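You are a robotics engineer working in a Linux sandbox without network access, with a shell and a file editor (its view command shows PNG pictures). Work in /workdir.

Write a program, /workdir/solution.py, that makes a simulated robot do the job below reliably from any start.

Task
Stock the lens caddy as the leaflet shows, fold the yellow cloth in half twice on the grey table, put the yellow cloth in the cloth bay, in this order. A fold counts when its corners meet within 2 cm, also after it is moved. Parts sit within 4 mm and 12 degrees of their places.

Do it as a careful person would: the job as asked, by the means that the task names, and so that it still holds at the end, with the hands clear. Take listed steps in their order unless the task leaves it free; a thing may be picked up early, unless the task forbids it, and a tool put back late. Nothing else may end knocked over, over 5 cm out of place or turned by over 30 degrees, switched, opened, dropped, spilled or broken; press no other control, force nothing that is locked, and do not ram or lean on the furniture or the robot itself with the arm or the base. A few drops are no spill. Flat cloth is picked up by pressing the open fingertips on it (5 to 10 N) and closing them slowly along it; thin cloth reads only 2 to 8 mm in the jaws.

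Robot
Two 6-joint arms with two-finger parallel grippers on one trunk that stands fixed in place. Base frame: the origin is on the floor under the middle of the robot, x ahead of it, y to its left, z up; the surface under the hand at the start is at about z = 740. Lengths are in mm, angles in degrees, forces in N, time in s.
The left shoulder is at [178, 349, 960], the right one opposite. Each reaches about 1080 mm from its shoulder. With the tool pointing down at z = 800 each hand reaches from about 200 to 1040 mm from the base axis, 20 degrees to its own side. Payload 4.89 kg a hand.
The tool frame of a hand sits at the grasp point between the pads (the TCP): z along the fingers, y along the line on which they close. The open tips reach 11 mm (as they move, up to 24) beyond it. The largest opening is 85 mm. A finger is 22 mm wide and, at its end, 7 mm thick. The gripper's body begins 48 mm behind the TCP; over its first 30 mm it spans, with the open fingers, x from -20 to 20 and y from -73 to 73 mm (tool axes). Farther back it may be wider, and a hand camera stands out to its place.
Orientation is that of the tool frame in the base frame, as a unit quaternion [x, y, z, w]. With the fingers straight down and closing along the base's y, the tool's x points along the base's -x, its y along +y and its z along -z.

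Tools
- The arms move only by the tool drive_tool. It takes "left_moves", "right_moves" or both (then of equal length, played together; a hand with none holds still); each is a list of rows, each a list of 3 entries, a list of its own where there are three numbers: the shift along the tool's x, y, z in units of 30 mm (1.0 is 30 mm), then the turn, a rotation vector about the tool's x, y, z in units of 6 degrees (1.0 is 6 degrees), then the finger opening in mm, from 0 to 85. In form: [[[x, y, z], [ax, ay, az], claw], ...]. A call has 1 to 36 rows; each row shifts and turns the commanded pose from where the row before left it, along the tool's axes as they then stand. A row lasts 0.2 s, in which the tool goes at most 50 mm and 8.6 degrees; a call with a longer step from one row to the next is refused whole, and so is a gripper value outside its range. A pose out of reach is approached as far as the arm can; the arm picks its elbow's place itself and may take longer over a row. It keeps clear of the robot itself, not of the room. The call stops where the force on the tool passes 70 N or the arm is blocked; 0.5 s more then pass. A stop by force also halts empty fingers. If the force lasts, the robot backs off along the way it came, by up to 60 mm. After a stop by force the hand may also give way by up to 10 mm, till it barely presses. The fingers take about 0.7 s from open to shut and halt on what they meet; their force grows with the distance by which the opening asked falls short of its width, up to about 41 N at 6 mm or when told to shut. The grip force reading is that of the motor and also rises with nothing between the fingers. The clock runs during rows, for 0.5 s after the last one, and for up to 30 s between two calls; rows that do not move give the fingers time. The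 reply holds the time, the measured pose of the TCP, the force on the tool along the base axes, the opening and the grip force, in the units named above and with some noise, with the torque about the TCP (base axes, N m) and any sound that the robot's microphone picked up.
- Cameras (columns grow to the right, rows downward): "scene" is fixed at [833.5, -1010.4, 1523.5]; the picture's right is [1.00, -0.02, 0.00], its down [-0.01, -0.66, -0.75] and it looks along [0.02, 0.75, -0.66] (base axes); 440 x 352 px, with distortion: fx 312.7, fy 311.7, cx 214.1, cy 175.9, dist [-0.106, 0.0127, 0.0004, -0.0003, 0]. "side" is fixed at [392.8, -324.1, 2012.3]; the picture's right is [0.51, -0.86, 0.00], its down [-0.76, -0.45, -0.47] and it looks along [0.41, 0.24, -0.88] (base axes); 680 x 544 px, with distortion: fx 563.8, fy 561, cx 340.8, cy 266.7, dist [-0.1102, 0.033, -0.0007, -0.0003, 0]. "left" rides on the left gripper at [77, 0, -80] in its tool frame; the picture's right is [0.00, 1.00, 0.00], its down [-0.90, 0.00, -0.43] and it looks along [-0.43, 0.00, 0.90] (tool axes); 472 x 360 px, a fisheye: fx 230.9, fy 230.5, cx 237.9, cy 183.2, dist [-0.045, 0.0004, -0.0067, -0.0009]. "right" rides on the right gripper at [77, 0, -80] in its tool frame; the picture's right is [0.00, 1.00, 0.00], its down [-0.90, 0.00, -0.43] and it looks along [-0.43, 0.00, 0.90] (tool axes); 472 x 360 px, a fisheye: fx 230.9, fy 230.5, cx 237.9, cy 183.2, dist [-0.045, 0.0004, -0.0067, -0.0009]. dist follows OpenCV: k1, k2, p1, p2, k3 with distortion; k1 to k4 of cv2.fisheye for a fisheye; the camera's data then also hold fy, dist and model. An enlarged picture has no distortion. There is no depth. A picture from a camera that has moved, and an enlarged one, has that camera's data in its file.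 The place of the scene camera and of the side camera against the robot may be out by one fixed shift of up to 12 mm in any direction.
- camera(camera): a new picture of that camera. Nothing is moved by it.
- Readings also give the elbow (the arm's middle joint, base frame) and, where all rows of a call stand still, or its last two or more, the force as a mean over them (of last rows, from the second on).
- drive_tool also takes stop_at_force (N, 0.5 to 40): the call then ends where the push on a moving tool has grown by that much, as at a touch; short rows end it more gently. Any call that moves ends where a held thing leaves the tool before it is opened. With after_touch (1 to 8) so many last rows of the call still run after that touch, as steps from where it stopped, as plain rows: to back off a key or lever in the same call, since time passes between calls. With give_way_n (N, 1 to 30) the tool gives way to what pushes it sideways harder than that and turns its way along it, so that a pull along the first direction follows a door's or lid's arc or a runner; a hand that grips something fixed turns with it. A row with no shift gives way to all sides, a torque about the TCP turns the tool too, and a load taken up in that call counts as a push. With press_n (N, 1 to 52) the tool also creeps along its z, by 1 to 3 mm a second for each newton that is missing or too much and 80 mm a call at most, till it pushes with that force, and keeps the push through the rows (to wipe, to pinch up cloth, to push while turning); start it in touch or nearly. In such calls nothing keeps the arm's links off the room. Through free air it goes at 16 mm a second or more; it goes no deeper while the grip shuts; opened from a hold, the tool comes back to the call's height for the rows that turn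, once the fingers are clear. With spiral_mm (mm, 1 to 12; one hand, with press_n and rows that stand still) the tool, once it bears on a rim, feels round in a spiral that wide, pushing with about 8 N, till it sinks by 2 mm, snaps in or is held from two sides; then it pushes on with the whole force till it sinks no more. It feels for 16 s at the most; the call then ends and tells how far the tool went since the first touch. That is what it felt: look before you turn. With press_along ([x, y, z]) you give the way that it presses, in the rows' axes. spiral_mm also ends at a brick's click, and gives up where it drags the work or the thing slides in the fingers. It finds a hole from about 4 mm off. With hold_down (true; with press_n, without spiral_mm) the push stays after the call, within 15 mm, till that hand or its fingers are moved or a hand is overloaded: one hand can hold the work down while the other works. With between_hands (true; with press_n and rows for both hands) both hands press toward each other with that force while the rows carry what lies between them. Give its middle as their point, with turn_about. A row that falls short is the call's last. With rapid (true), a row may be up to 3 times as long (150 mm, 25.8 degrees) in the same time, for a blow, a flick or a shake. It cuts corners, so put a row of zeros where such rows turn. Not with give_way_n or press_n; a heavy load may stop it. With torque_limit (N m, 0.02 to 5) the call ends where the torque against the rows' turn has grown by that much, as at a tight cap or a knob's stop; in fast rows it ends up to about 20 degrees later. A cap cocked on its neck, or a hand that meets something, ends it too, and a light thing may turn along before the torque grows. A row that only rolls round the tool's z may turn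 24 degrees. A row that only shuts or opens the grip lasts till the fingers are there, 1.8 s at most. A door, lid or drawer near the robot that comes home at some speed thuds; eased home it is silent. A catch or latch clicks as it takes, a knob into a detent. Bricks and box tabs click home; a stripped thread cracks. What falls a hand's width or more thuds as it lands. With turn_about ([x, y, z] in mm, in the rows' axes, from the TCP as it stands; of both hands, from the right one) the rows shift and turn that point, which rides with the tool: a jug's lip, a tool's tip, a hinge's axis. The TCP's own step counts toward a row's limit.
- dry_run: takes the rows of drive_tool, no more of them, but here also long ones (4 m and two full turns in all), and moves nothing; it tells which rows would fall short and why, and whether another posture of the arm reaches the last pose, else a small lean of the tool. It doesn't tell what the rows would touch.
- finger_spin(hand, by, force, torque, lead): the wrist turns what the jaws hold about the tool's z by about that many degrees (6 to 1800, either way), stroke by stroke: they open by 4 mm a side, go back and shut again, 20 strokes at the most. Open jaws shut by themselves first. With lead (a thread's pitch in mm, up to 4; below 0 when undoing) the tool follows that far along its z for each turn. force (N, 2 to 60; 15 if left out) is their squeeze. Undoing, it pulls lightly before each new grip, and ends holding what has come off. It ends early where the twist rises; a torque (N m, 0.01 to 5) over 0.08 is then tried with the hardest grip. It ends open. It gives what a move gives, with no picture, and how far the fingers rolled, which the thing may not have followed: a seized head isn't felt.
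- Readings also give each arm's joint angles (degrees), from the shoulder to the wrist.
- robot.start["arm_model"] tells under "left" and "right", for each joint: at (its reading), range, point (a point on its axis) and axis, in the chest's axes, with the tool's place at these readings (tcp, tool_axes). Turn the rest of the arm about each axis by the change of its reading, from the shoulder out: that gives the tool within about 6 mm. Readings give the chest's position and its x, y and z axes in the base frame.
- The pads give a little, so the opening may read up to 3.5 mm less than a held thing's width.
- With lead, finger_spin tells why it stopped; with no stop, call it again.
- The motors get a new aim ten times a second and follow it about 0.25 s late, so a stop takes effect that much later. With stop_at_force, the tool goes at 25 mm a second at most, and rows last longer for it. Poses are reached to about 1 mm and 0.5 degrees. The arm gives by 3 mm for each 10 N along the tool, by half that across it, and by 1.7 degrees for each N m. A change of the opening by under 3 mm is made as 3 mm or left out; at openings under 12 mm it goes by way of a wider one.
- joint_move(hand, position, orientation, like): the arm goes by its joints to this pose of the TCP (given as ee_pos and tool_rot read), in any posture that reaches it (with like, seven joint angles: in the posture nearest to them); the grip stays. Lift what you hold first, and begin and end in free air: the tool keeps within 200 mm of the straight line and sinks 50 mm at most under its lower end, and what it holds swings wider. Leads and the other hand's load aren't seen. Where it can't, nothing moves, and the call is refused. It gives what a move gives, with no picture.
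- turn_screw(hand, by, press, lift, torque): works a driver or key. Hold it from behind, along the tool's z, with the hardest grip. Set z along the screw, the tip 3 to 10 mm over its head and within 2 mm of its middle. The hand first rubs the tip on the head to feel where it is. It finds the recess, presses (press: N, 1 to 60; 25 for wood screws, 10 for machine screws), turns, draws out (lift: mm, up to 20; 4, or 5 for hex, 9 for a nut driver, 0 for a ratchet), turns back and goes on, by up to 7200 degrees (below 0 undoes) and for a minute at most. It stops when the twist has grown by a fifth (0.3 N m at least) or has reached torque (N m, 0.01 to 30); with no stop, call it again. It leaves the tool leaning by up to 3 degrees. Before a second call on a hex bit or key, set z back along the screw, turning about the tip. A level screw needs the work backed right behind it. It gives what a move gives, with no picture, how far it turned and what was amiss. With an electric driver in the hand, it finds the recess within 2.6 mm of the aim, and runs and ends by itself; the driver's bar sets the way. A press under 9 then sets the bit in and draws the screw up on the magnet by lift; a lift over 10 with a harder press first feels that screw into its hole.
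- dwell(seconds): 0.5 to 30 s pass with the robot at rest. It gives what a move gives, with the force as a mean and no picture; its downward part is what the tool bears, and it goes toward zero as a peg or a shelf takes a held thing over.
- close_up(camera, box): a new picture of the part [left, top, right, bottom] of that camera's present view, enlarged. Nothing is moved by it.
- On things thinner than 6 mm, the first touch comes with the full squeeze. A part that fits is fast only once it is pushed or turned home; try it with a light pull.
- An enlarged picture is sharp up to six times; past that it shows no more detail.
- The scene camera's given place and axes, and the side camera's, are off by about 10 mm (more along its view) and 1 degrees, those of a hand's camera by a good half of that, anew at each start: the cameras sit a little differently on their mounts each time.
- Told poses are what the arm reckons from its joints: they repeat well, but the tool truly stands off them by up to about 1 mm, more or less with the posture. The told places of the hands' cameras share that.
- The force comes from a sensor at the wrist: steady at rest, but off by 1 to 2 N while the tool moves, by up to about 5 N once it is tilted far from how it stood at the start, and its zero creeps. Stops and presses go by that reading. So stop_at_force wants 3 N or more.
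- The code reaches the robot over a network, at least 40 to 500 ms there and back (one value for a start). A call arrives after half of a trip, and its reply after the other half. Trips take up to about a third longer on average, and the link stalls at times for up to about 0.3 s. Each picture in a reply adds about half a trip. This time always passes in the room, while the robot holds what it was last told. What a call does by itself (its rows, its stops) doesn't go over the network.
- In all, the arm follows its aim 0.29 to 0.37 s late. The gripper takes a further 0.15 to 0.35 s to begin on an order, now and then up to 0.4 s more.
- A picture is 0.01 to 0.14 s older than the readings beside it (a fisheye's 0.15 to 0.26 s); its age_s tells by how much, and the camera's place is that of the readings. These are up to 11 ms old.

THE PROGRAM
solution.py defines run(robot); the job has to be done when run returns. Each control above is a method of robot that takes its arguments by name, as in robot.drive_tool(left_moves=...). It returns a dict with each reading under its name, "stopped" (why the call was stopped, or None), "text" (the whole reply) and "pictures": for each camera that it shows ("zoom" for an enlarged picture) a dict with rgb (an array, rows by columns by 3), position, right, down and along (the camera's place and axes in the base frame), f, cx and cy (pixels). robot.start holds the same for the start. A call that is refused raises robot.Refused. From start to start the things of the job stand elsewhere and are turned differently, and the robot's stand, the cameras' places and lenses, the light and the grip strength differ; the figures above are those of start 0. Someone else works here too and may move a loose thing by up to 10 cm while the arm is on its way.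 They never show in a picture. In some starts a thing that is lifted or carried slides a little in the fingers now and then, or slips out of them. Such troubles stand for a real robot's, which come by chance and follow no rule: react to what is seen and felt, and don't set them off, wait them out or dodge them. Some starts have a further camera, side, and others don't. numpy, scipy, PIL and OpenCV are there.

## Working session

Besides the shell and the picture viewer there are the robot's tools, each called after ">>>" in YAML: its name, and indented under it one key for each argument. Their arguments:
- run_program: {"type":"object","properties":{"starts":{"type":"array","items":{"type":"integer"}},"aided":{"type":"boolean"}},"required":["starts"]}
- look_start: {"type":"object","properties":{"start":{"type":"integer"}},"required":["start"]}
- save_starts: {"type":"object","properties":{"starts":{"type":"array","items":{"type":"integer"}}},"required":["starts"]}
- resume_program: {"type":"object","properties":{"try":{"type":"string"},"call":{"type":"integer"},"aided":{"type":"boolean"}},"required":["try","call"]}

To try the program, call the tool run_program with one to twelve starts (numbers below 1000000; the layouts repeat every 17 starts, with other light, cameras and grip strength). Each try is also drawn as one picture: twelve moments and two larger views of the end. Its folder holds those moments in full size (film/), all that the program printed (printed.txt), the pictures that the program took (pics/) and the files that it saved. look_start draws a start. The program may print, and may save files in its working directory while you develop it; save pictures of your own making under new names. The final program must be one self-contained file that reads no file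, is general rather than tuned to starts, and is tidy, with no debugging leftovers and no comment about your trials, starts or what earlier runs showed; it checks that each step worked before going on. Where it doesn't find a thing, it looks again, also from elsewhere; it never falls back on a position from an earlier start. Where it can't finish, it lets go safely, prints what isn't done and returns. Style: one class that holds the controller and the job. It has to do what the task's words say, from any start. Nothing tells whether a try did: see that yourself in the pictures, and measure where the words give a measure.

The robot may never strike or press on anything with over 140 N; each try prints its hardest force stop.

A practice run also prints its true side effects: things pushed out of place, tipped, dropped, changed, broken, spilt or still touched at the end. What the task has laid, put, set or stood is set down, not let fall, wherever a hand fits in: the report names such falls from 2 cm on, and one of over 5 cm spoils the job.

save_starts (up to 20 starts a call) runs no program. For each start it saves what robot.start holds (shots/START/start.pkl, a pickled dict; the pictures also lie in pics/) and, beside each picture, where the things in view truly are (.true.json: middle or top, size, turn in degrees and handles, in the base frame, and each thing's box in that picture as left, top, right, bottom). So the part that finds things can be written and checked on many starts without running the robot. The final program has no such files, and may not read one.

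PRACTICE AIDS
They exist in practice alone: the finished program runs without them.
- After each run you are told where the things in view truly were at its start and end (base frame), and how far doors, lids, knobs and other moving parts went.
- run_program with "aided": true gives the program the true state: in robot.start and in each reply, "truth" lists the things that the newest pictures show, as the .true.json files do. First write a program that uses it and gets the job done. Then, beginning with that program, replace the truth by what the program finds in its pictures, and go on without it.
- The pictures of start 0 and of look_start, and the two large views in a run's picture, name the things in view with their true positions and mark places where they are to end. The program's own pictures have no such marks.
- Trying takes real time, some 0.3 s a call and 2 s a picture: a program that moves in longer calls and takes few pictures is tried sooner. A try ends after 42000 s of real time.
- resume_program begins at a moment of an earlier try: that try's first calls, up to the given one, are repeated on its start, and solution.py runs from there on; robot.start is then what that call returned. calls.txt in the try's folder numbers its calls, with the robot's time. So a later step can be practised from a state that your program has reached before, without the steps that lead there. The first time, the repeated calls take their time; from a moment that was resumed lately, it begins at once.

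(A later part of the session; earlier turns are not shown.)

```bash
cd /workdir && cat src/30_caddy* src/45_spot* src/40_shapes*
```

```text
    # --------------------------------------------------------------- the caddy

    def in_caddy(self, point):
        return self.caddy[0] + self.caddy[1].apply(point)

    def hole(self, name):
        """Where a part's foot stands when it is in its hole."""
        return self.in_caddy([*PARTS[name]["hole"][:2], CADDY_FLOOR])

    def caddy_shape(self, picture, body):
        """The rims of the empty holes and the walls' upper edges."""
        points, tangents = [], []
        for name, part in PARTS.items():
            if name not in self.stocked:
                x, y, radius = part["hole"]
                angle = np.linspace(0, 2 * np.pi, 40, endpoint=False)
                ring = np.stack([np.cos(angle), np.sin(angle), 0 * angle], -1)
                points.append([x, y, FOAM_TOP] + radius * ring)
                tangents.append(np.cross(UP, ring))
        eye = body[1].inv().apply(picture["eye"] - body[0])
        for axis in (0, 1):
            for sign in (-1, 1):
                wall = np.zeros((int(CADDY_HALF[1 - axis] / 8), 3))
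                wall[:, axis] = sign * CADDY_HALF[axis]
                wall[:, 1 - axis] = np.linspace(-0.95, 0.95, len(wall)) * CADDY_HALF[1 - axis]
                wall[:, 2] = CADDY_TOP if sign * eye[axis] < CADDY_HALF[axis] else 0.5
                points.append(wall)
                tangents.append(np.tile(np.eye(3)[1 - axis], (len(wall), 1)))
        return np.concatenate(points), np.concatenate(tangents), {}

    def spot_caddy(self, pictures):
        """The caddy's rough place from its blue bay and dark foam, or None."""
        grid = self.plane(self.table[0] - 30, self.table[1] + 30, 5.0, TABLE_Z + 20)
        blue = [self.coloured(picture, "blue") for picture in pictures]
        dark = [tint | (picture["hsv"][..., 2] < 0.62) for tint, picture in zip(blue, pictures)]
        blue, dark = (self.share(pictures, masks, grid)[0].astype(np.float32) for masks in (blue, dark))
        around = self.plane((-200, -200), (201, 201), 5.0, 0)
        best, most = None, 0.75
        for angle in range(0, 360, 3):
            local = self.turn(-angle).apply(around.reshape(-1, 3))[:, :2].reshape(*around.shape[:2], 2)
            outside = (np.abs(local) - CADDY_HALF).max(-1)
            bay, foam = (outside < 0) & (local[..., 1] > -15), (outside < 0) & (local[..., 1] < -15)
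            rim = (outside > 4) & (outside < 20)
            score = (cv2.filter2D(blue, -1, bay / bay.sum() - 0.5 * foam / foam.sum() - 0.5 * rim / rim.sum())
                     + cv2.filter2D(dark, -1, 0.7 * (foam / foam.sum() - rim / rim.sum())))
            if score.max() > most:
                most = score.max()
                best = grid.reshape(-1, 3)[score.argmax()] * [1, 1, 0] + TABLE_Z * UP, self.turn(angle)
        self.note("spot caddy", most)
        return best

    def fit_caddy(self, picture, span):
        """The caddy as a picture shows it, within span of where it was, and the fit's quality."""
        turns = [self.turn(angle) * self.caddy[1] for angle in ((-2.5, 0, 2.5) if span > 6 else (0,))]
        body, _ = max((self.search(picture, self.caddy_shape, (self.caddy[0], rotation), span, 2.0)
                       for rotation in turns), key=lambda found: found[1])
        slack = [3, 3, 0, 0, 0, 2 if span > 6 else 0.2] if self.mount[picture["hand"]].any() else [3, 3, 5, 0.5, 0.5, 2]
        return self.align(picture, self.caddy_shape, body, slack, (3.0, 1.5, 1.0))

    def foam_corners(self):
        return self.in_caddy([[x, y, FOAM_TOP] for x in (-102, 102) for y in (-168, -8)])

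    def calibrate(self, hand):
        """Finds how the hand's camera sits on its mount, from views of the caddy's holes."""
        self.opening[hand] = 85.0
        matches = []
        for yaw, distance, lean, aside in CALIBRATION_VIEWS:
            middle = self.in_caddy(FOAM_MIDDLE)
            yaw += self.bearing(hand, middle)
            poses = (self.viewpoint(hand, middle + self.turn(yaw).apply([0, aside, 0]), distance + more, yaw, lean)
                     for more in range(0, 200, 25))
            pose = next((pose for pose in poses if pose is not None), None)
            if pose is None:
                continue
            self.travel(hand, pose, TABLE_Z + 160, rest=2)
            picture = self.look(hand, self.foam_corners())
            body, quality = self.fit_caddy(picture, 26)
            if quality > 0.55:
                matches.append(self.match(picture, self.caddy_shape, body, 1.0))
        if len(matches) < 4:
            return False
        slack = [20, 20, 0, 0, 0, 5, 1, 1, 1, 0.12, 0.12, 0.12]
        body, quality = self.solve(matches, self.caddy, slack)
        matches = [self.match(self.mounted(pair["picture"], self.mount[hand]), self.caddy_shape, body, 1.0)
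                   for pair in matches]
        body, quality = self.solve(matches, body, slack)
        self.note("calibration", hand, self.mount[hand], quality, body[0], body[1].as_euler("ZYX", degrees=True)[0])
        if quality < 0.65:
            self.mount[hand] = np.zeros(6)
            return False
        self.caddy = body
        return True

    def surface(self, name, body):
        """Points all over a part."""
        heights, radii = np.array([point[:2] for point in PARTS[name]["profile"]], float).T
        angle = np.linspace(0, 2 * np.pi, 16, endpoint=False)
        ring = np.stack([np.cos(angle), np.sin(angle), 0 * angle], -1)
        heights = np.maximum.accumulate(heights) + 1e-3 * np.arange(len(heights))
        points = [np.interp(z, heights, radii) * ring + z * UP for z in np.linspace(0, self.height(name), 13)]
        return body[0] + body[1].apply(np.concatenate(points))

    def without(self, picture, names):
        """The picture with these parts marked as hiding what lies behind them."""
        clear = picture["open"].copy()
        for name in names:
            pixels = np.clip(self.project(picture, self.surface(name, self.parts[name])), -3000, 3000)
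            hull = cv2.convexHull(pixels.astype(np.int32))
            cv2.fillConvexPoly(clear, hull, 0.0)
            cv2.polylines(clear, [hull], True, 0.0, 3)
        return dict(picture, open=clear)

    def shows(self, picture, points):
        """Whether the points are in view, not far off and not behind the fingers."""
        points = np.atleast_2d(points)
        near = np.linalg.norm(points - picture["eye"], axis=-1) < 620
        return np.mean(near & (self.sample(picture["open"], self.project(picture, points)) > 0.99)) > 0.8

    def hints(self, name, pictures, level, count):
        """The places on a level over the table at which the pictures agree on a part's telling colour."""
        colour = PARTS[name]["mark"][0]
        grid = self.plane(self.table[0], self.table[1], 4.0, TABLE_Z + level)
        hint = self.share(pictures, [self.coloured(picture, colour) for picture in pictures], grid)[0]
        hint = ndimage.gaussian_filter(hint, 1.5) - 0.7 * ndimage.gaussian_filter(hint, 9.0)
        for other, body in self.parts.items():
            middle = body[0] + body[1].apply(self.height(other) / 2 * UP)
            hint[np.linalg.norm(grid[..., :2] - middle[:2], axis=-1) < PARTS[other]["hole"][2] + 8] = 0
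        hint[grid[..., 1] < self.table[1][1] - 900] = 0
        peaks = (hint == ndimage.maximum_filter(hint, 7)) & (hint > 0.1)
        return grid[peaks][np.argsort(-hint[peaks])[:4 * count if colour == "speck" else count]]

    def rate(self, name, pictures, bodies, span, pitch):
        """Shifts each guess at a part to where the pictures together fit it best; the best first, with scores."""
        shifts = self.plane((-span, -span), (span + 0.1, span + 0.1), pitch, 0).reshape(-1, 3)
        shape, found = self.part_shape(name), []
        for body in bodies:
            views = [picture for picture in pictures if self.shows(picture, body[0] + body[1].apply(30 * UP))]
            views = sorted(views, key=lambda picture: np.linalg.norm(picture["eye"] - body[0]))[:4]
            if views:
                scores = sum(self.sweep(picture, shape, body, shifts, pitch) for picture in views) / (len(views) + 0.4)
                found.append((scores.max(), (body[0] + shifts[scores.argmax()], body[1])))
        return sorted(found, key=lambda entry: -entry[0])

    def resting(self, name, mark, heading, tilt):
        """A part tilted towards a heading, with its mark over this place and its lowest point on the ground."""
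        rotation = Rotation.from_euler("ZY", [heading, tilt], degrees=True)
        foot = mark - rotation.apply(PARTS[name]["mark"][1] * UP)
        points = self.surface(name, (foot, rotation))
        lowest = points[points[:, 2].argmin()]
        return foot + (self.ground(mark if tilt % 90 == 0 else lowest) - lowest[2]) * UP, rotation

    def spot_part(self, name, pictures):
        """A part that stands upright, or None."""
        places = self.hints(name, pictures, PARTS[name]["mark"][1], 6)
        found = self.rate(name, pictures, [self.resting(name, place, 0, 0) for place in places], 12, 3.0)
        self.note("spot", name, [(round(float(s), 2), b[0].round().tolist()) for s, b in found[:3]])
        for score, body in found[:4]:
            body = body if score > 0.45 else score > 0.2 and self.inspect(name, body, 12)
            if body:
                return body
        return None

    def spot_fallen(self, name, pictures):
        """A part that lies, leans or stands on its head, or None."""
        radius = PARTS[name]["hole"][2]
        places = [*self.hints(name, pictures, radius + 3, 3), *self.hints(name, pictures, FOAM_TOP + radius, 2)]
        guesses = [self.resting(name, place, heading, 90) for place in places for heading in range(0, 360, 20)]
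        guesses += [self.resting(name, place, 0, tilt) for place in places for tilt in (0, 180)]
        tried = []
        for score, body in self.rate(name, pictures, guesses, 16, 4.0):
            mark = body[0] + body[1].apply(PARTS[name]["mark"][1] * UP)
            if len(tried) < 3 and score > 0.08 and all(np.linalg.norm(mark - other) > 50 for other in tried):
                tried.append(mark)
                self.note("fallen?", name, score, body[0], body[1].apply(UP))
                found = self.inspect_fallen(name, mark)
                if found:
                    return found
        return None

    def inspect_fallen(self, name, mark):
        """Looks from three sides at a part that may lie in any way near a place."""
        pictures = []
        for turn, lean in ((0, 0), (70, 22), (-70, 22)):
            if self.go_see(mark, 280, turn, lean):
                pictures.append(self.without(self.look(WORKER, mark + 105 * AROUND), set(self.parts) - {name}))
        ways = [(heading, 90) for heading in range(0, 360, 10)] + [(0, 0), (0, 180)]
        ways += [(heading, tilt) for tilt in (15, 32, 50, 65, 78, 102, 115, 130) for heading in range(0, 360, 20)]
        guesses = [self.resting(name, mark, *way) for way in ways]
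        guesses += [(foot + lift * UP, rotation) for foot, rotation in guesses[:36] for lift in (-18, 10, 20)]
        shape, fits = self.part_shape(name), []
        for _, body in self.rate(name, pictures, guesses, 16, 4.0)[:10]:
            for reach in (5.0, 3.0, 1.5, 1.0):
                matches = [self.match(picture, shape, body, reach) for picture in pictures]
                body, quality = self.solve(matches, body, [5, 5, 5, 8, 8, 0], body[1])
            fits += [(score * quality, body) for score, _ in self.rate(name, pictures, [body], 0, 1.5)]
        score, body = max(fits, key=lambda fit: fit[0], default=(0, None))
        for picture in pictures[:3] if body else ():
            self.note("fallen", name, score, body[0], body[1].apply(UP), picture=picture, shape=shape, body=body)
        return body if score > 0.22 else None

    def ground(self, place):
        """The height of what a thing at this place would stand on."""
        local = self.caddy[1].inv().apply(np.r_[place[:2], TABLE_Z] - self.caddy[0])
        if (np.abs(local[:2]) > CADDY_HALF).any():
            return TABLE_Z
        sunk = any(np.hypot(*(local[:2] - part["hole"][:2])) < part["hole"][2] / 2 for part in PARTS.values())
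        return TABLE_Z + (CADDY_FLOOR if sunk or local[1] > BAY_MIDDLE[1] - BAY_HALF[1] else FOAM_TOP)

    def fit_part(self, name, picture, body, span):
        """An upright part as a picture shows it within span of a place, or None."""
        shape = self.part_shape(name)
        nearer = [other for other, (place, _) in self.parts.items() if other != name
                  and np.linalg.norm(place - picture["eye"]) < np.linalg.norm(body[0] - picture["eye"])]
        picture = self.without(picture, nearer)
        body, score = self.search(picture, shape, body, span, 2.0)
        body, quality = self.align(picture, shape, body, [2, 2, 0, 0, 0, 0])
        self.note("fit", name, score, quality, body[0], picture=picture, shape=shape, body=body)
        return body if score > 0.27 and quality > 0.55 else None

    def go_see(self, point, distance, turn, lean):
        """Brings the working hand's camera to bear on a point; tells whether it could."""
        for more in range(0, 150, 25):
            pose = self.viewpoint(WORKER, point, distance + more, self.bearing(WORKER, point) + turn, lean)
            if pose is not None:
                return not self.travel(WORKER, pose, rest=2)
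        return False

    def inspect(self, name, body, span):
        """Looks closely, from one side after another, for an upright part near a place."""
        for turn in (0, 60, -60):
            if self.go_see(body[0] + 30 * UP, 250, turn, 25):
                found = self.fit_part(name, self.look(WORKER, self.around(name, body, span)), body, span)
                if found:
                    return found
        return None

    def around(self, name, body, span):
        """Points that bound a part wherever it is within span."""
        return (self.surface(name, body)[::4, None] + (span + 6) * AROUND).reshape(-1, 3)

    def overview(self):
        """Pictures of the end of the table that the caddy and the parts are on."""
        (front, _), (back, left) = self.table
        near, far = [[(x, left - y, lean) for y in (110, 370, 630)] for x, lean in ((front + 110, 0), (back - 150, 10))]
        return self.survey(WORKER, near + far[::-1])

    def find_caddy(self, pictures):
        """Finds the caddy anew, and with it the parts that it holds."""
        body = self.spot_caddy(pictures)
        if body is None:
            return False
        self.caddy = body
        if not self.mount[WORKER].any():
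            return self.calibrate(WORKER)
        for turn in (0, 70, -70):
            if self.go_see(self.in_caddy(FOAM_MIDDLE), 330, turn, 0) and self.follow_caddy(self.look(WORKER), 16):
                return True
        return False

    def follow_caddy(self, picture, span):
        """Brings the caddy's place up to date from a picture; tells whether the picture showed it."""
        if self.held:
            self.carried()
        body, quality = self.fit_caddy(self.without(picture, self.parts), span)
        self.note("caddy", quality, body[0], body[1].as_euler("ZYX", degrees=True)[0], picture=self.without(picture, self.parts), shape=self.caddy_shape, body=body)
        if quality < 0.55:
            return False
        self.caddy = body
        self.parts.update({name: (self.hole(name), Rotation.identity()) for name in self.stocked})
        return True

    def find_things(self):
        """Finds the caddy, the cloth and every loose part anew."""
        self.parts = {}
        for _ in range(3):
            pictures = self.overview()
            if self.find_caddy(pictures):
                break
        else:
            raise self.Unfinished("the caddy was not found")
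        pictures = [self.mounted(picture, self.mount[WORKER]) for picture in pictures]
        grid = self.plane(self.table[0], self.table[1], 8.0, TABLE_Z + 20)
        yellow = self.share(pictures, [self.coloured(picture, "yellow") for picture in pictures], grid)[0]
        self.heap = grid[ndimage.binary_opening(yellow > 0.5, iterations=2)]
        for spot in (self.spot_part, self.spot_fallen):
            for name in sorted(PARTS, key=lambda name: PARTS[name]["mark"][0] == "speck"):
                body = name not in self.parts and spot(name, pictures)
                if body:
                    self.parts[name] = body

    # ---------------------------------------------------------- seeing the parts

    @staticmethod
    def height(name):
        return max(point[0] for point in PARTS[name]["profile"])

    @staticmethod
    def tilt(body):
        return np.degrees(np.arccos(np.clip(body[1].apply(UP)[2], -1, 1)))

    def part_shape(self, name):
        """The function that gives a part's visible edges and colour patches in a picture."""
        profile = PARTS[name]["profile"]
        heights = np.array([0.0] + [point[0] for point in profile] + [profile[-1][0]])
        radii = np.array([0.0] + [point[1] for point in profile] + [0.0])
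        colours = [profile[0][2]] + [point[2] for point in profile]
        slopes = self.unit(np.stack([np.diff(radii), np.diff(heights)], -1))
        angle = np.linspace(0, 2 * np.pi, 36, endpoint=False)
        ring = np.stack([np.cos(angle), np.sin(angle), 0 * angle], -1)
        section = np.stack([np.where(radii > 0, radii, -2), heights + 1], -1)
        solid = cv2.fillPoly(np.zeros((1000, 300), np.uint8), [(10 * section).astype(np.int32)], 1)
        solid = cv2.erode(solid, np.ones((7, 7), np.uint8))

        def shape(picture, body):
            eye = body[1].inv().apply(picture["eye"] - body[0])

            def visible(points):
                rays = points[:, None] + np.arange(2, 80, 2.0)[:, None] * self.unit(eye - points)[:, None]
                cuts = np.stack([np.hypot(rays[..., 0], rays[..., 1]), rays[..., 2] + 1], -1)
                columns, rows = np.moveaxis(np.clip(10 * cuts, 0, [299, 999]).astype(int), -1, 0)
                return ~solid[rows, columns].any(1) & (points[:, 2] > foam)

            square = np.array([np.sum((dz * ring - dr * UP) * self.unit(eye - radii[k] * ring - heights[k] * UP), -1)
                               for k, (dr, dz) in enumerate(slopes)])
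            facing = square > 0
            sunk = self.caddy is not None and max(self.ground(body[0]), body[0][2]) < TABLE_Z + 2 * CADDY_FLOOR
            foam = FOAM_TOP - CADDY_FLOOR + 1 if sunk and self.ground(body[0]) > TABLE_Z and self.tilt(body) < 15 else -1
            points, tangents, patches = [], [], {}
            for k, (dr, dz) in enumerate(slopes):
                if k:
                    marked = colours[k] != colours[k - 1]
                    rim = (facing[k] != facing[k - 1]) | (facing[k] & marked)
                    rim &= np.arange(len(ring)) % (1 if radii[k] > 10 else 2) == 0
                    points.append(radii[k] * ring[rim] + heights[k] * UP)
                    tangents.append(np.cross(UP, ring[rim]))
                length = np.hypot(radii[k + 1] - radii[k], heights[k + 1] - heights[k])
                steps = (np.arange(int(length / 3)) + 0.5)[:, None] * length / max(int(length / 3), 1)
                graze = (radii[k] + dr / max(dz, 1e-6) * (eye[2] - heights[k])) / np.hypot(*eye[:2])
                for sign in (-1, 1) if abs(graze) < 1 else ():
                    out = self.turn(sign * np.degrees(np.arccos(graze))).apply(self.unit(eye * [1, 1, 0]))
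                    points.append((radii[k] + steps * dr) * out + (heights[k] + steps * dz) * UP)
                    tangents.append(np.tile(dr * out + dz * UP, (len(steps), 1)))
                front = ring[square[k] > max(0.25, 0.7 * square[k].max())][1::3]
                for step in steps[1:-1:2, 0] if radii[k] > 7 else ():
                    patch = (radii[k] + step * dr) * front + (heights[k] + step * dz) * UP
                    patches.setdefault(colours[k], []).extend(patch[visible(patch)])
            points, tangents = np.concatenate(points), np.concatenate(tangents)
            shown = visible(points)
            patches = {colour: np.array(patch) for colour, patch in patches.items() if len(patch) > 3}
            return points[shown], tangents[shown], patches

        return shape
```

```bash
cd /workdir && cat src/50_stock*
```

```text
    # ------------------------------------------------------- stocking the caddy

    def obstacles(self, name):
        """Points on the caddy and on every part but this one."""
        top = self.plane(-CADDY_HALF, CADDY_HALF + 1, 7.0, CADDY_TOP).reshape(-1, 3)
        wall = (CADDY_HALF - np.abs(top[:, :2])).min(1) < 5
        foam = top[top[:, 1] < BAY_MIDDLE[1] - BAY_HALF[1]] - (CADDY_TOP - FOAM_TOP) * UP
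        parts = [self.surface(other, body) for other, body in self.parts.items() if other != name]
        return np.vstack([self.in_caddy(top[wall]), self.in_caddy(foam), self.heap, *parts])

    def grasp(self, name, foot, yaw, pitch):
        """The pose that has an upright part at this place between the pads."""
        height, width = PARTS[name]["hold"]
        pose = np.array([0, 0, 0, yaw, pitch, 0], float)
        lean = np.radians(abs(pitch))
        pinch = foot + (height + 10 * np.cos(lean) + 11 * np.sin(lean)) * UP
        pose[:3] = pinch - self.attitude(pose).apply((self.tip_length(width) - 10) * UP)
        return pose

    def room(self, pose, opening, points):
        """The room round the working hand on its way down to a pose, up to 12 mm; below zero it can't go there."""
        way = [self.raised(pose, by) for by in (0, 15, 35, 60, 125)]
        if self.corners(pose, opening)[:, 2].min() < TABLE_Z + 1:
            return -1.0
        if not all(self.fits(WORKER, passed, 0, opening) for passed in way):
            return -1.0
        return min(12.0, *(self.gap(passed, opening, points) for passed in way[:4]))

    def roomiest(self, name, pose_at, opening):
        """Of the poses that a function gives for each yaw, the one with the most room, and that room."""
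        place = pose_at(0)[:3]
        points = self.obstacles(name)
        points = points[np.linalg.norm(points[:, :2] - place[:2], axis=1) < 260]
        poses = {turn: pose_at(self.bearing(WORKER, place) + turn) for turn in range(-140, 141, 10)}
        rooms = {turn: self.room(pose, opening, points) - abs(turn) / 100 for turn, pose in poses.items()}
        turn = max(rooms, key=rooms.get)
        return rooms[turn], poses[turn]

    def plan(self, name):
        """The pose and opening with which to pick a part so that it can also be set into its hole."""
        width, plans = PARTS[name]["hold"][1], []
        for pitch in (0, 10, -10, 20, -20, 30, 40):
            put = self.roomiest(name, lambda yaw: self.grasp(name, self.hole(name), yaw, pitch), width + RELEASE)[0]
            for spare in (18, 9):
                room, pose = self.roomiest(name, lambda yaw: self.grasp(name, self.parts[name][0], yaw, pitch), width + spare)
                if room > -0.9:
                    plans.append((min(room, put + 2, spare / 2) - abs(pitch) / 10, pose, width + spare))
            if plans and max(plan[0] for plan in plans) > 5:
                break
        self.note("plan", name, *max(plans, key=lambda plan: plan[0], default=[None]))
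        return max(plans, key=lambda plan: plan[0])[1:] if plans else None

    def unmoved(self, picture):
        """Whether the loose parts in this picture still are where they were seen."""
        for name, body in self.parts.items():
            clear = self.without(picture, set(self.parts) - {name})
            if name not in self.stocked and self.shows(clear, self.surface(name, body)):
                if self.search(picture, self.part_shape(name), body, 8, 2.0)[1] < 0.2:
                    self.note("moved", name, picture=picture, shape=self.part_shape(name), body=body)
                    return False
        return True

    def pick(self, name):
        """Takes an upright part up; tells whether it is in the hand."""
        found = self.inspect(name, self.parts[name], 14)
        if found is None or not self.unmoved(self.look(WORKER)):
            return False
        self.parts[name] = found
        plan = self.plan(name)
        if plan is None:
            return False
        pose, self.opening[WORKER] = plan
        height = PARTS[name]["hold"][0]
        if self.travel(WORKER, self.raised(pose, CARRY - height), pose[2] + CARRY, rest=2):
            return False
        for rise in (self.height(name) + 8 - height, 0):
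            found = self.fit_part(name, self.look(WORKER, self.around(name, self.parts[name], 8)), self.parts[name], 8)
            if found is not None:
                self.parts[name] = found
                pose = self.grasp(name, found[0], *pose[3:5])
            if found is None or self.lower(self.raised(pose, rise)) > 2:
                self.go(WORKER, self.raised(pose, CARRY))
                return False
        return self.take(name)

    def lower(self, pose, step=5.0):
        """Brings the working hand over a pose and down to it till it touches; returns the height left."""
        over = np.r_[pose[:2], self.pose(WORKER)[2], pose[3:]]
        self.go(WORKER, over, pose, step=step, rest=2, stop_at_force=6)
        return self.pose(WORKER)[2] - pose[2]

    def take(self, name):
        """Shuts the fingers on a part and lifts it; tells whether it came along."""
        self.jaws({WORKER: PARTS[name]["hold"][1] - SQUEEZE}, 5)
        self.note("grip", name, self.width(WORKER), self.now[WORKER + "_grip_force"], self.now[WORKER + "_force"])
        here, (foot, rotation) = self.pose(WORKER), self.parts[name]
        back = self.attitude(here).inv()
        axis = self.unit(back.apply(rotation.apply(UP)) * [1, 0, 1])
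        swing = Rotation.from_euler("y", np.arctan2(axis[0], axis[2]))
        self.held, self.in_hand = name, (back.apply(foot - here[:3]) * [1, 0, 1], swing)
        if self.holds():
            self.go(WORKER, self.raised(here, 10), step=5.0)
        if self.holds():
            self.go(WORKER, self.raised(here, TABLE_Z + CARRY - min(foot[2], here[2])), step=25.0, rest=2)
        return self.holds()

    def holds(self):
        """Whether the jaws still stand on the part. If they don't, the hand is opened and drawn up."""
        if self.held and "left the tool" in (self.now["stopped"] or ""):
            self.jaws({WORKER: self.opening[WORKER]}, 4)
        if self.held and not self.opening[WORKER] + 1.0 < self.width(WORKER) < PARTS[self.held]["hold"][1] + 7:
            self.note("LOST", self.held, self.width(WORKER), self.pose(WORKER))
            self.let_go()
        return self.held is not None

    def let_go(self):
        """Opens the fingers a little and draws them straight up."""
        self.jaws({WORKER: max(PARTS[self.held]["hold"][1], self.width(WORKER)) + RELEASE}, 4)
        self.held = None
        here = self.pose(WORKER)
        self.go(WORKER, self.raised(here, max(0.0, TABLE_Z + 165 - here[2])), step=25.0, rest=2)

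    def carried(self):
        """The held part as it stands in the room now."""
        pose = self.pose(WORKER)
        rotation = self.attitude(pose)
        self.parts[self.held] = pose[:3] + rotation.apply(self.in_hand[0]), rotation * self.in_hand[1]
        return self.parts[self.held]

    def fit_held(self, picture):
        """Sees how far the part has slid in the fingers; tells whether it could be made out."""
        name = self.held
        pose, outline = self.pose(WORKER), self.part_shape(name)
        rotation = self.attitude(pose)
        pinch, (foot, upright) = pose[:3] + rotation.apply(12 * UP), self.carried()
        squash = max(0.0, 1 - (self.width(WORKER) + 1.2) / PARTS[name]["hold"][1])
        across = upright.inv().apply(rotation.apply([0, 1, 0]))

        def shape(picture, body):
            points, tangents, _ = outline(picture, body)
            points = points - squash * np.outer(points @ across, across)
            telling = np.abs(tangents @ across) > 0.6
            telling |= np.arange(len(points)) % 4 == 0
            return points[telling], tangents[telling], {}

        slides = self.plane((-8, -8), (8.1, 18), 1.0, 0)[..., [0, 2, 1]]
        fits = []
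        for tilt in (0, -6, 6, -12, 12, -18, 18):
            swing = Rotation.from_rotvec(rotation.apply([0, tilt, 0]), degrees=True)
            start = pinch + swing.apply(foot - pinch), swing * upright
            scores = self.sweep(picture, shape, start, rotation.apply(slides.reshape(-1, 3)), 1.0)
            scores = scores.reshape(slides.shape[:2])
            peaks = scores == ndimage.maximum_filter(scores, 4)
            for slide in slides[peaks][np.argsort(-scores[peaks])[:1 if tilt else 4]]:
                body = start[0] + rotation.apply(slide), start[1]
                body, quality = self.align(picture, shape, body, [0.5, 0, 0.5, 0, 1 if tilt else 0, 0], (1.0,), rotation)
                score = self.sweep(picture, shape, body, np.zeros((1, 3)), 0.5)[0] + quality / 3
                fits.append((score - 0.004 * np.linalg.norm(slide) - (0.07 + 0.003 * abs(tilt) if tilt else 0), quality, tilt, body))
        score, quality, tilt, body = max(fits, key=lambda fit: fit[0])
        self.note("held", name, score, quality, rotation.inv().apply(body[0] - foot), tilt, self.width(WORKER), picture=picture, shape=shape, body=body)
        if score < 0.45:
            return False
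        self.in_hand = rotation.inv().apply(body[0] - pose[:3]), rotation.inv() * body[1]
        self.carried()
        return True

    def placing(self, foot, yaw, tilt=0.0):
        """The pose at this yaw that has the held part's foot at a place, upright or at a tilt."""
        axis = self.in_hand[1].apply(UP)
        upright = np.degrees(np.arctan2(-axis[0], -axis[2]))
        pose = np.array([0, 0, 0, yaw, upright - np.sign(upright) * tilt, 0])
        pose[:3] = foot - self.attitude(pose).apply(self.in_hand[0])
        return pose

    def insert(self):
        """Sets the held part into its hole; tells whether it went home."""
        name = self.held
        for _ in range(2):
            room, pose = self.roomiest(name, lambda yaw: self.placing(self.hole(name), yaw), PARTS[name]["hold"][1] + RELEASE)
            pose = self.raised(pose, CARRY)
            if room < -0.9 or self.travel(WORKER, pose, pose[2], step=30.0, rest=2) or not self.holds():
                return False
            picture = self.look(WORKER)
            self.fit_held(picture)
            if self.follow_caddy(picture, 12):
                break
            self.find_things()
        else:
            return False
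        for rise in (FOAM_TOP + 8, FOAM_TOP + 2):
            if self.lower(self.placing(self.hole(name) + rise * UP, pose[3])) > 2:
                self.go(WORKER, self.raised(self.pose(WORKER), 6), rest=2)
            if not self.holds():
                return False
            view = [self.around(name, self.carried(), 8), self.around(name, (self.hole(name), self.caddy[1]), 30)]
            picture = self.look(WORKER, np.vstack(view))
            self.fit_held(picture)
            if not self.follow_caddy(picture, 4) and not self.follow_caddy(self.look(WORKER), 8):
                return False
        home = self.placing(self.hole(name), pose[3])
        self.settle(WORKER, self.raised(home, FOAM_TOP))
        left = self.lower(self.raised(home, -4), 2.0) - 4
        self.note("insert", name, self.pose(WORKER) - home, self.now[WORKER + "_force"])
        if left > 5 and self.holds():
            down = self.attitude(home).inv().apply(-UP).tolist()
            self.drive({WORKER: self.still(WORKER, 4)}, press_n=9, spiral_mm=4, press_along=down)
            self.note("spiral", self.pose(WORKER) - home)
        return self.holds() and self.pose(WORKER)[2] < home[2] + 7

    def seated(self, name, picture):
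        """Whether a picture shows a part sitting upright at the bottom of its hole."""
        shape, home = self.part_shape(name), (self.hole(name), Rotation.identity())
        self.parts[name] = home
        nearer = [other for other in self.parts if other != name and self.height(other) > self.height(name) - 25]
        clear = self.without(picture, nearer)
        body, quality = self.align(clear, shape, home, [1, 1, 2, 1, 1, 0])
        score = self.sweep(clear, shape, body, np.zeros((1, 3)), 1.5)[0]
        top = self.height(name) * UP
        miss = body[0] + body[1].apply(top) - home[0] - top
        self.note("seated", name, score, quality, miss, self.tilt(body), picture=picture, shape=shape, body=body)
        return quality > 0.55 and score > 0.25 and np.hypot(*miss[:2]) < 5.5 and miss[2] < 8 and self.tilt(body) < 8

    def check_seat(self, name):
        """Looks, from one side after another, whether a part sits in its hole, and keeps the count."""
        home = self.hole(name), self.caddy[1]
        self.stocked.discard(name)
        for turn in (0, 90, -90):
            if self.go_see(home[0] + 40 * UP, 240, turn, 15) and self.seated(name, self.look(WORKER, self.around(name, home, 15))):
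                self.stocked.add(name)
                return True
        return False

    def set_down(self):
        """Stands the held part on a free place of the table, or lays it there if it can't be turned so far."""
        name, here = self.held, self.pose(WORKER)
        self.go(WORKER, self.raised(here, max(0.0, TRAVEL_Z - here[2])), step=25.0, rest=2)
        if not self.holds():
            return
        self.fit_held(self.look(WORKER))
        tilt, radius = (0, 0) if abs(self.placing(here[:3], 0)[4]) < 72 else (90, PARTS[name]["hole"][2] - 1)
        places = self.plane(self.table[1] - [np.ptp(self.table[:, 0]) - 70, 680], self.table[1] - 70, 20.0, TABLE_Z).reshape(-1, 3)
        free = np.linalg.norm(places[:, None, :2] - self.obstacles(name)[::3, :2], axis=-1).min(1)
        free *= [self.ground(place) == TABLE_Z for place in places]
        order = np.argsort(np.linalg.norm(places - here[:3], axis=1) / 20 - np.minimum(free, 85))
        options = [self.roomiest(name, lambda yaw: self.placing(place + radius * UP, yaw, tilt), PARTS[name]["hold"][1] + RELEASE)
                   for place in places[order[:24:3]]]
        pose = max(options, key=lambda option: min(option[0], 8))[1]
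        self.travel(WORKER, self.raised(pose, CARRY), step=25.0, rest=2)
        if self.holds():
            self.fit_held(self.look(WORKER))
            pose = self.placing(self.carried()[0] * [1, 1, 0] + (TABLE_Z + radius) * UP, pose[3], tilt)
            self.lower(self.raised(pose, 12))
            self.lower(self.raised(pose, -12), 2.0)
        if self.holds():
            self.note("set down", name, self.carried()[0], self.tilt(self.carried()), self.pose(WORKER))
            self.let_go()

    def take_fallen(self, name):
        """Takes a fallen part up in a way that lets the hand turn it upright; tells whether it is held."""
        body, (height, width) = self.parts[name], PARTS[name]["hold"]
        axis, points, plans = body[1].apply(UP), self.obstacles(name), []
        floor = self.surface(name, body)[:, 2].min() + 2.5
        for yaw in self.wrap(self.heading(axis) + np.arange(0, 360, 30), self.bearing(WORKER, body[0])):
            ahead, aside, up = self.turn(-yaw).apply(axis)
            swing = np.degrees(np.arctan2(ahead, up))
            swing -= 90 * np.sign(swing) * (abs(swing) > 125)
            for pitch, along, spare in product(range(-60, 61, 10), (8, 0, 16), (22, 12)):
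                if abs(aside) < 0.1 and -66 < pitch + swing < 52:
                    pose = np.array([0, 0, 0, yaw, pitch, 0], float)
                    pose[:3] = body[0] + (height + along) * axis - self.attitude(pose).apply((self.tip_length(width) - 10) * UP)
                    lift = max(0.0, floor - self.corners(pose, width)[:32, 2].min())
                    room = self.room(self.raised(pose, lift), width + spare, points)
                    ease = min(room, spare / 2) - max(abs(pitch), abs(pitch + swing)) / 10 - abs(along - 8) / 8
                    plans += [(ease, self.raised(pose, lift), width + spare)] if room >= 0 else []
        self.note("fallen plan", name, *max(plans, key=lambda plan: plan[0], default=[None]))
        if not plans:
            return False
        _, pose, self.opening[WORKER] = max(plans, key=lambda plan: plan[0])
        if self.travel(WORKER, self.raised(pose, CARRY)) or self.lower(pose) > 4:
            self.go(WORKER, self.raised(pose, CARRY))
            return False
        return self.take(name)

    def stock(self, name):
        """Puts one part into its hole; tells whether it sits there."""
        for attempt in range(7):
            if attempt or name not in self.parts:
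                self.opening[WORKER] = 85.0
                self.note("again", name, picture=self.look(WORKER))
                self.find_things()
            if name not in self.parts:
                if attempt > 1:
                    return False
            elif np.linalg.norm(self.parts[name][0] - self.hole(name)) < 6 and self.check_seat(name):
                return True
            elif self.tilt(self.parts[name]) > 8:
                self.take_fallen(name)
            elif self.pick(name) and self.insert():
                self.let_go()
                if self.check_seat(name):
                    return True
            if self.holds():
                self.set_down()
        return False
```

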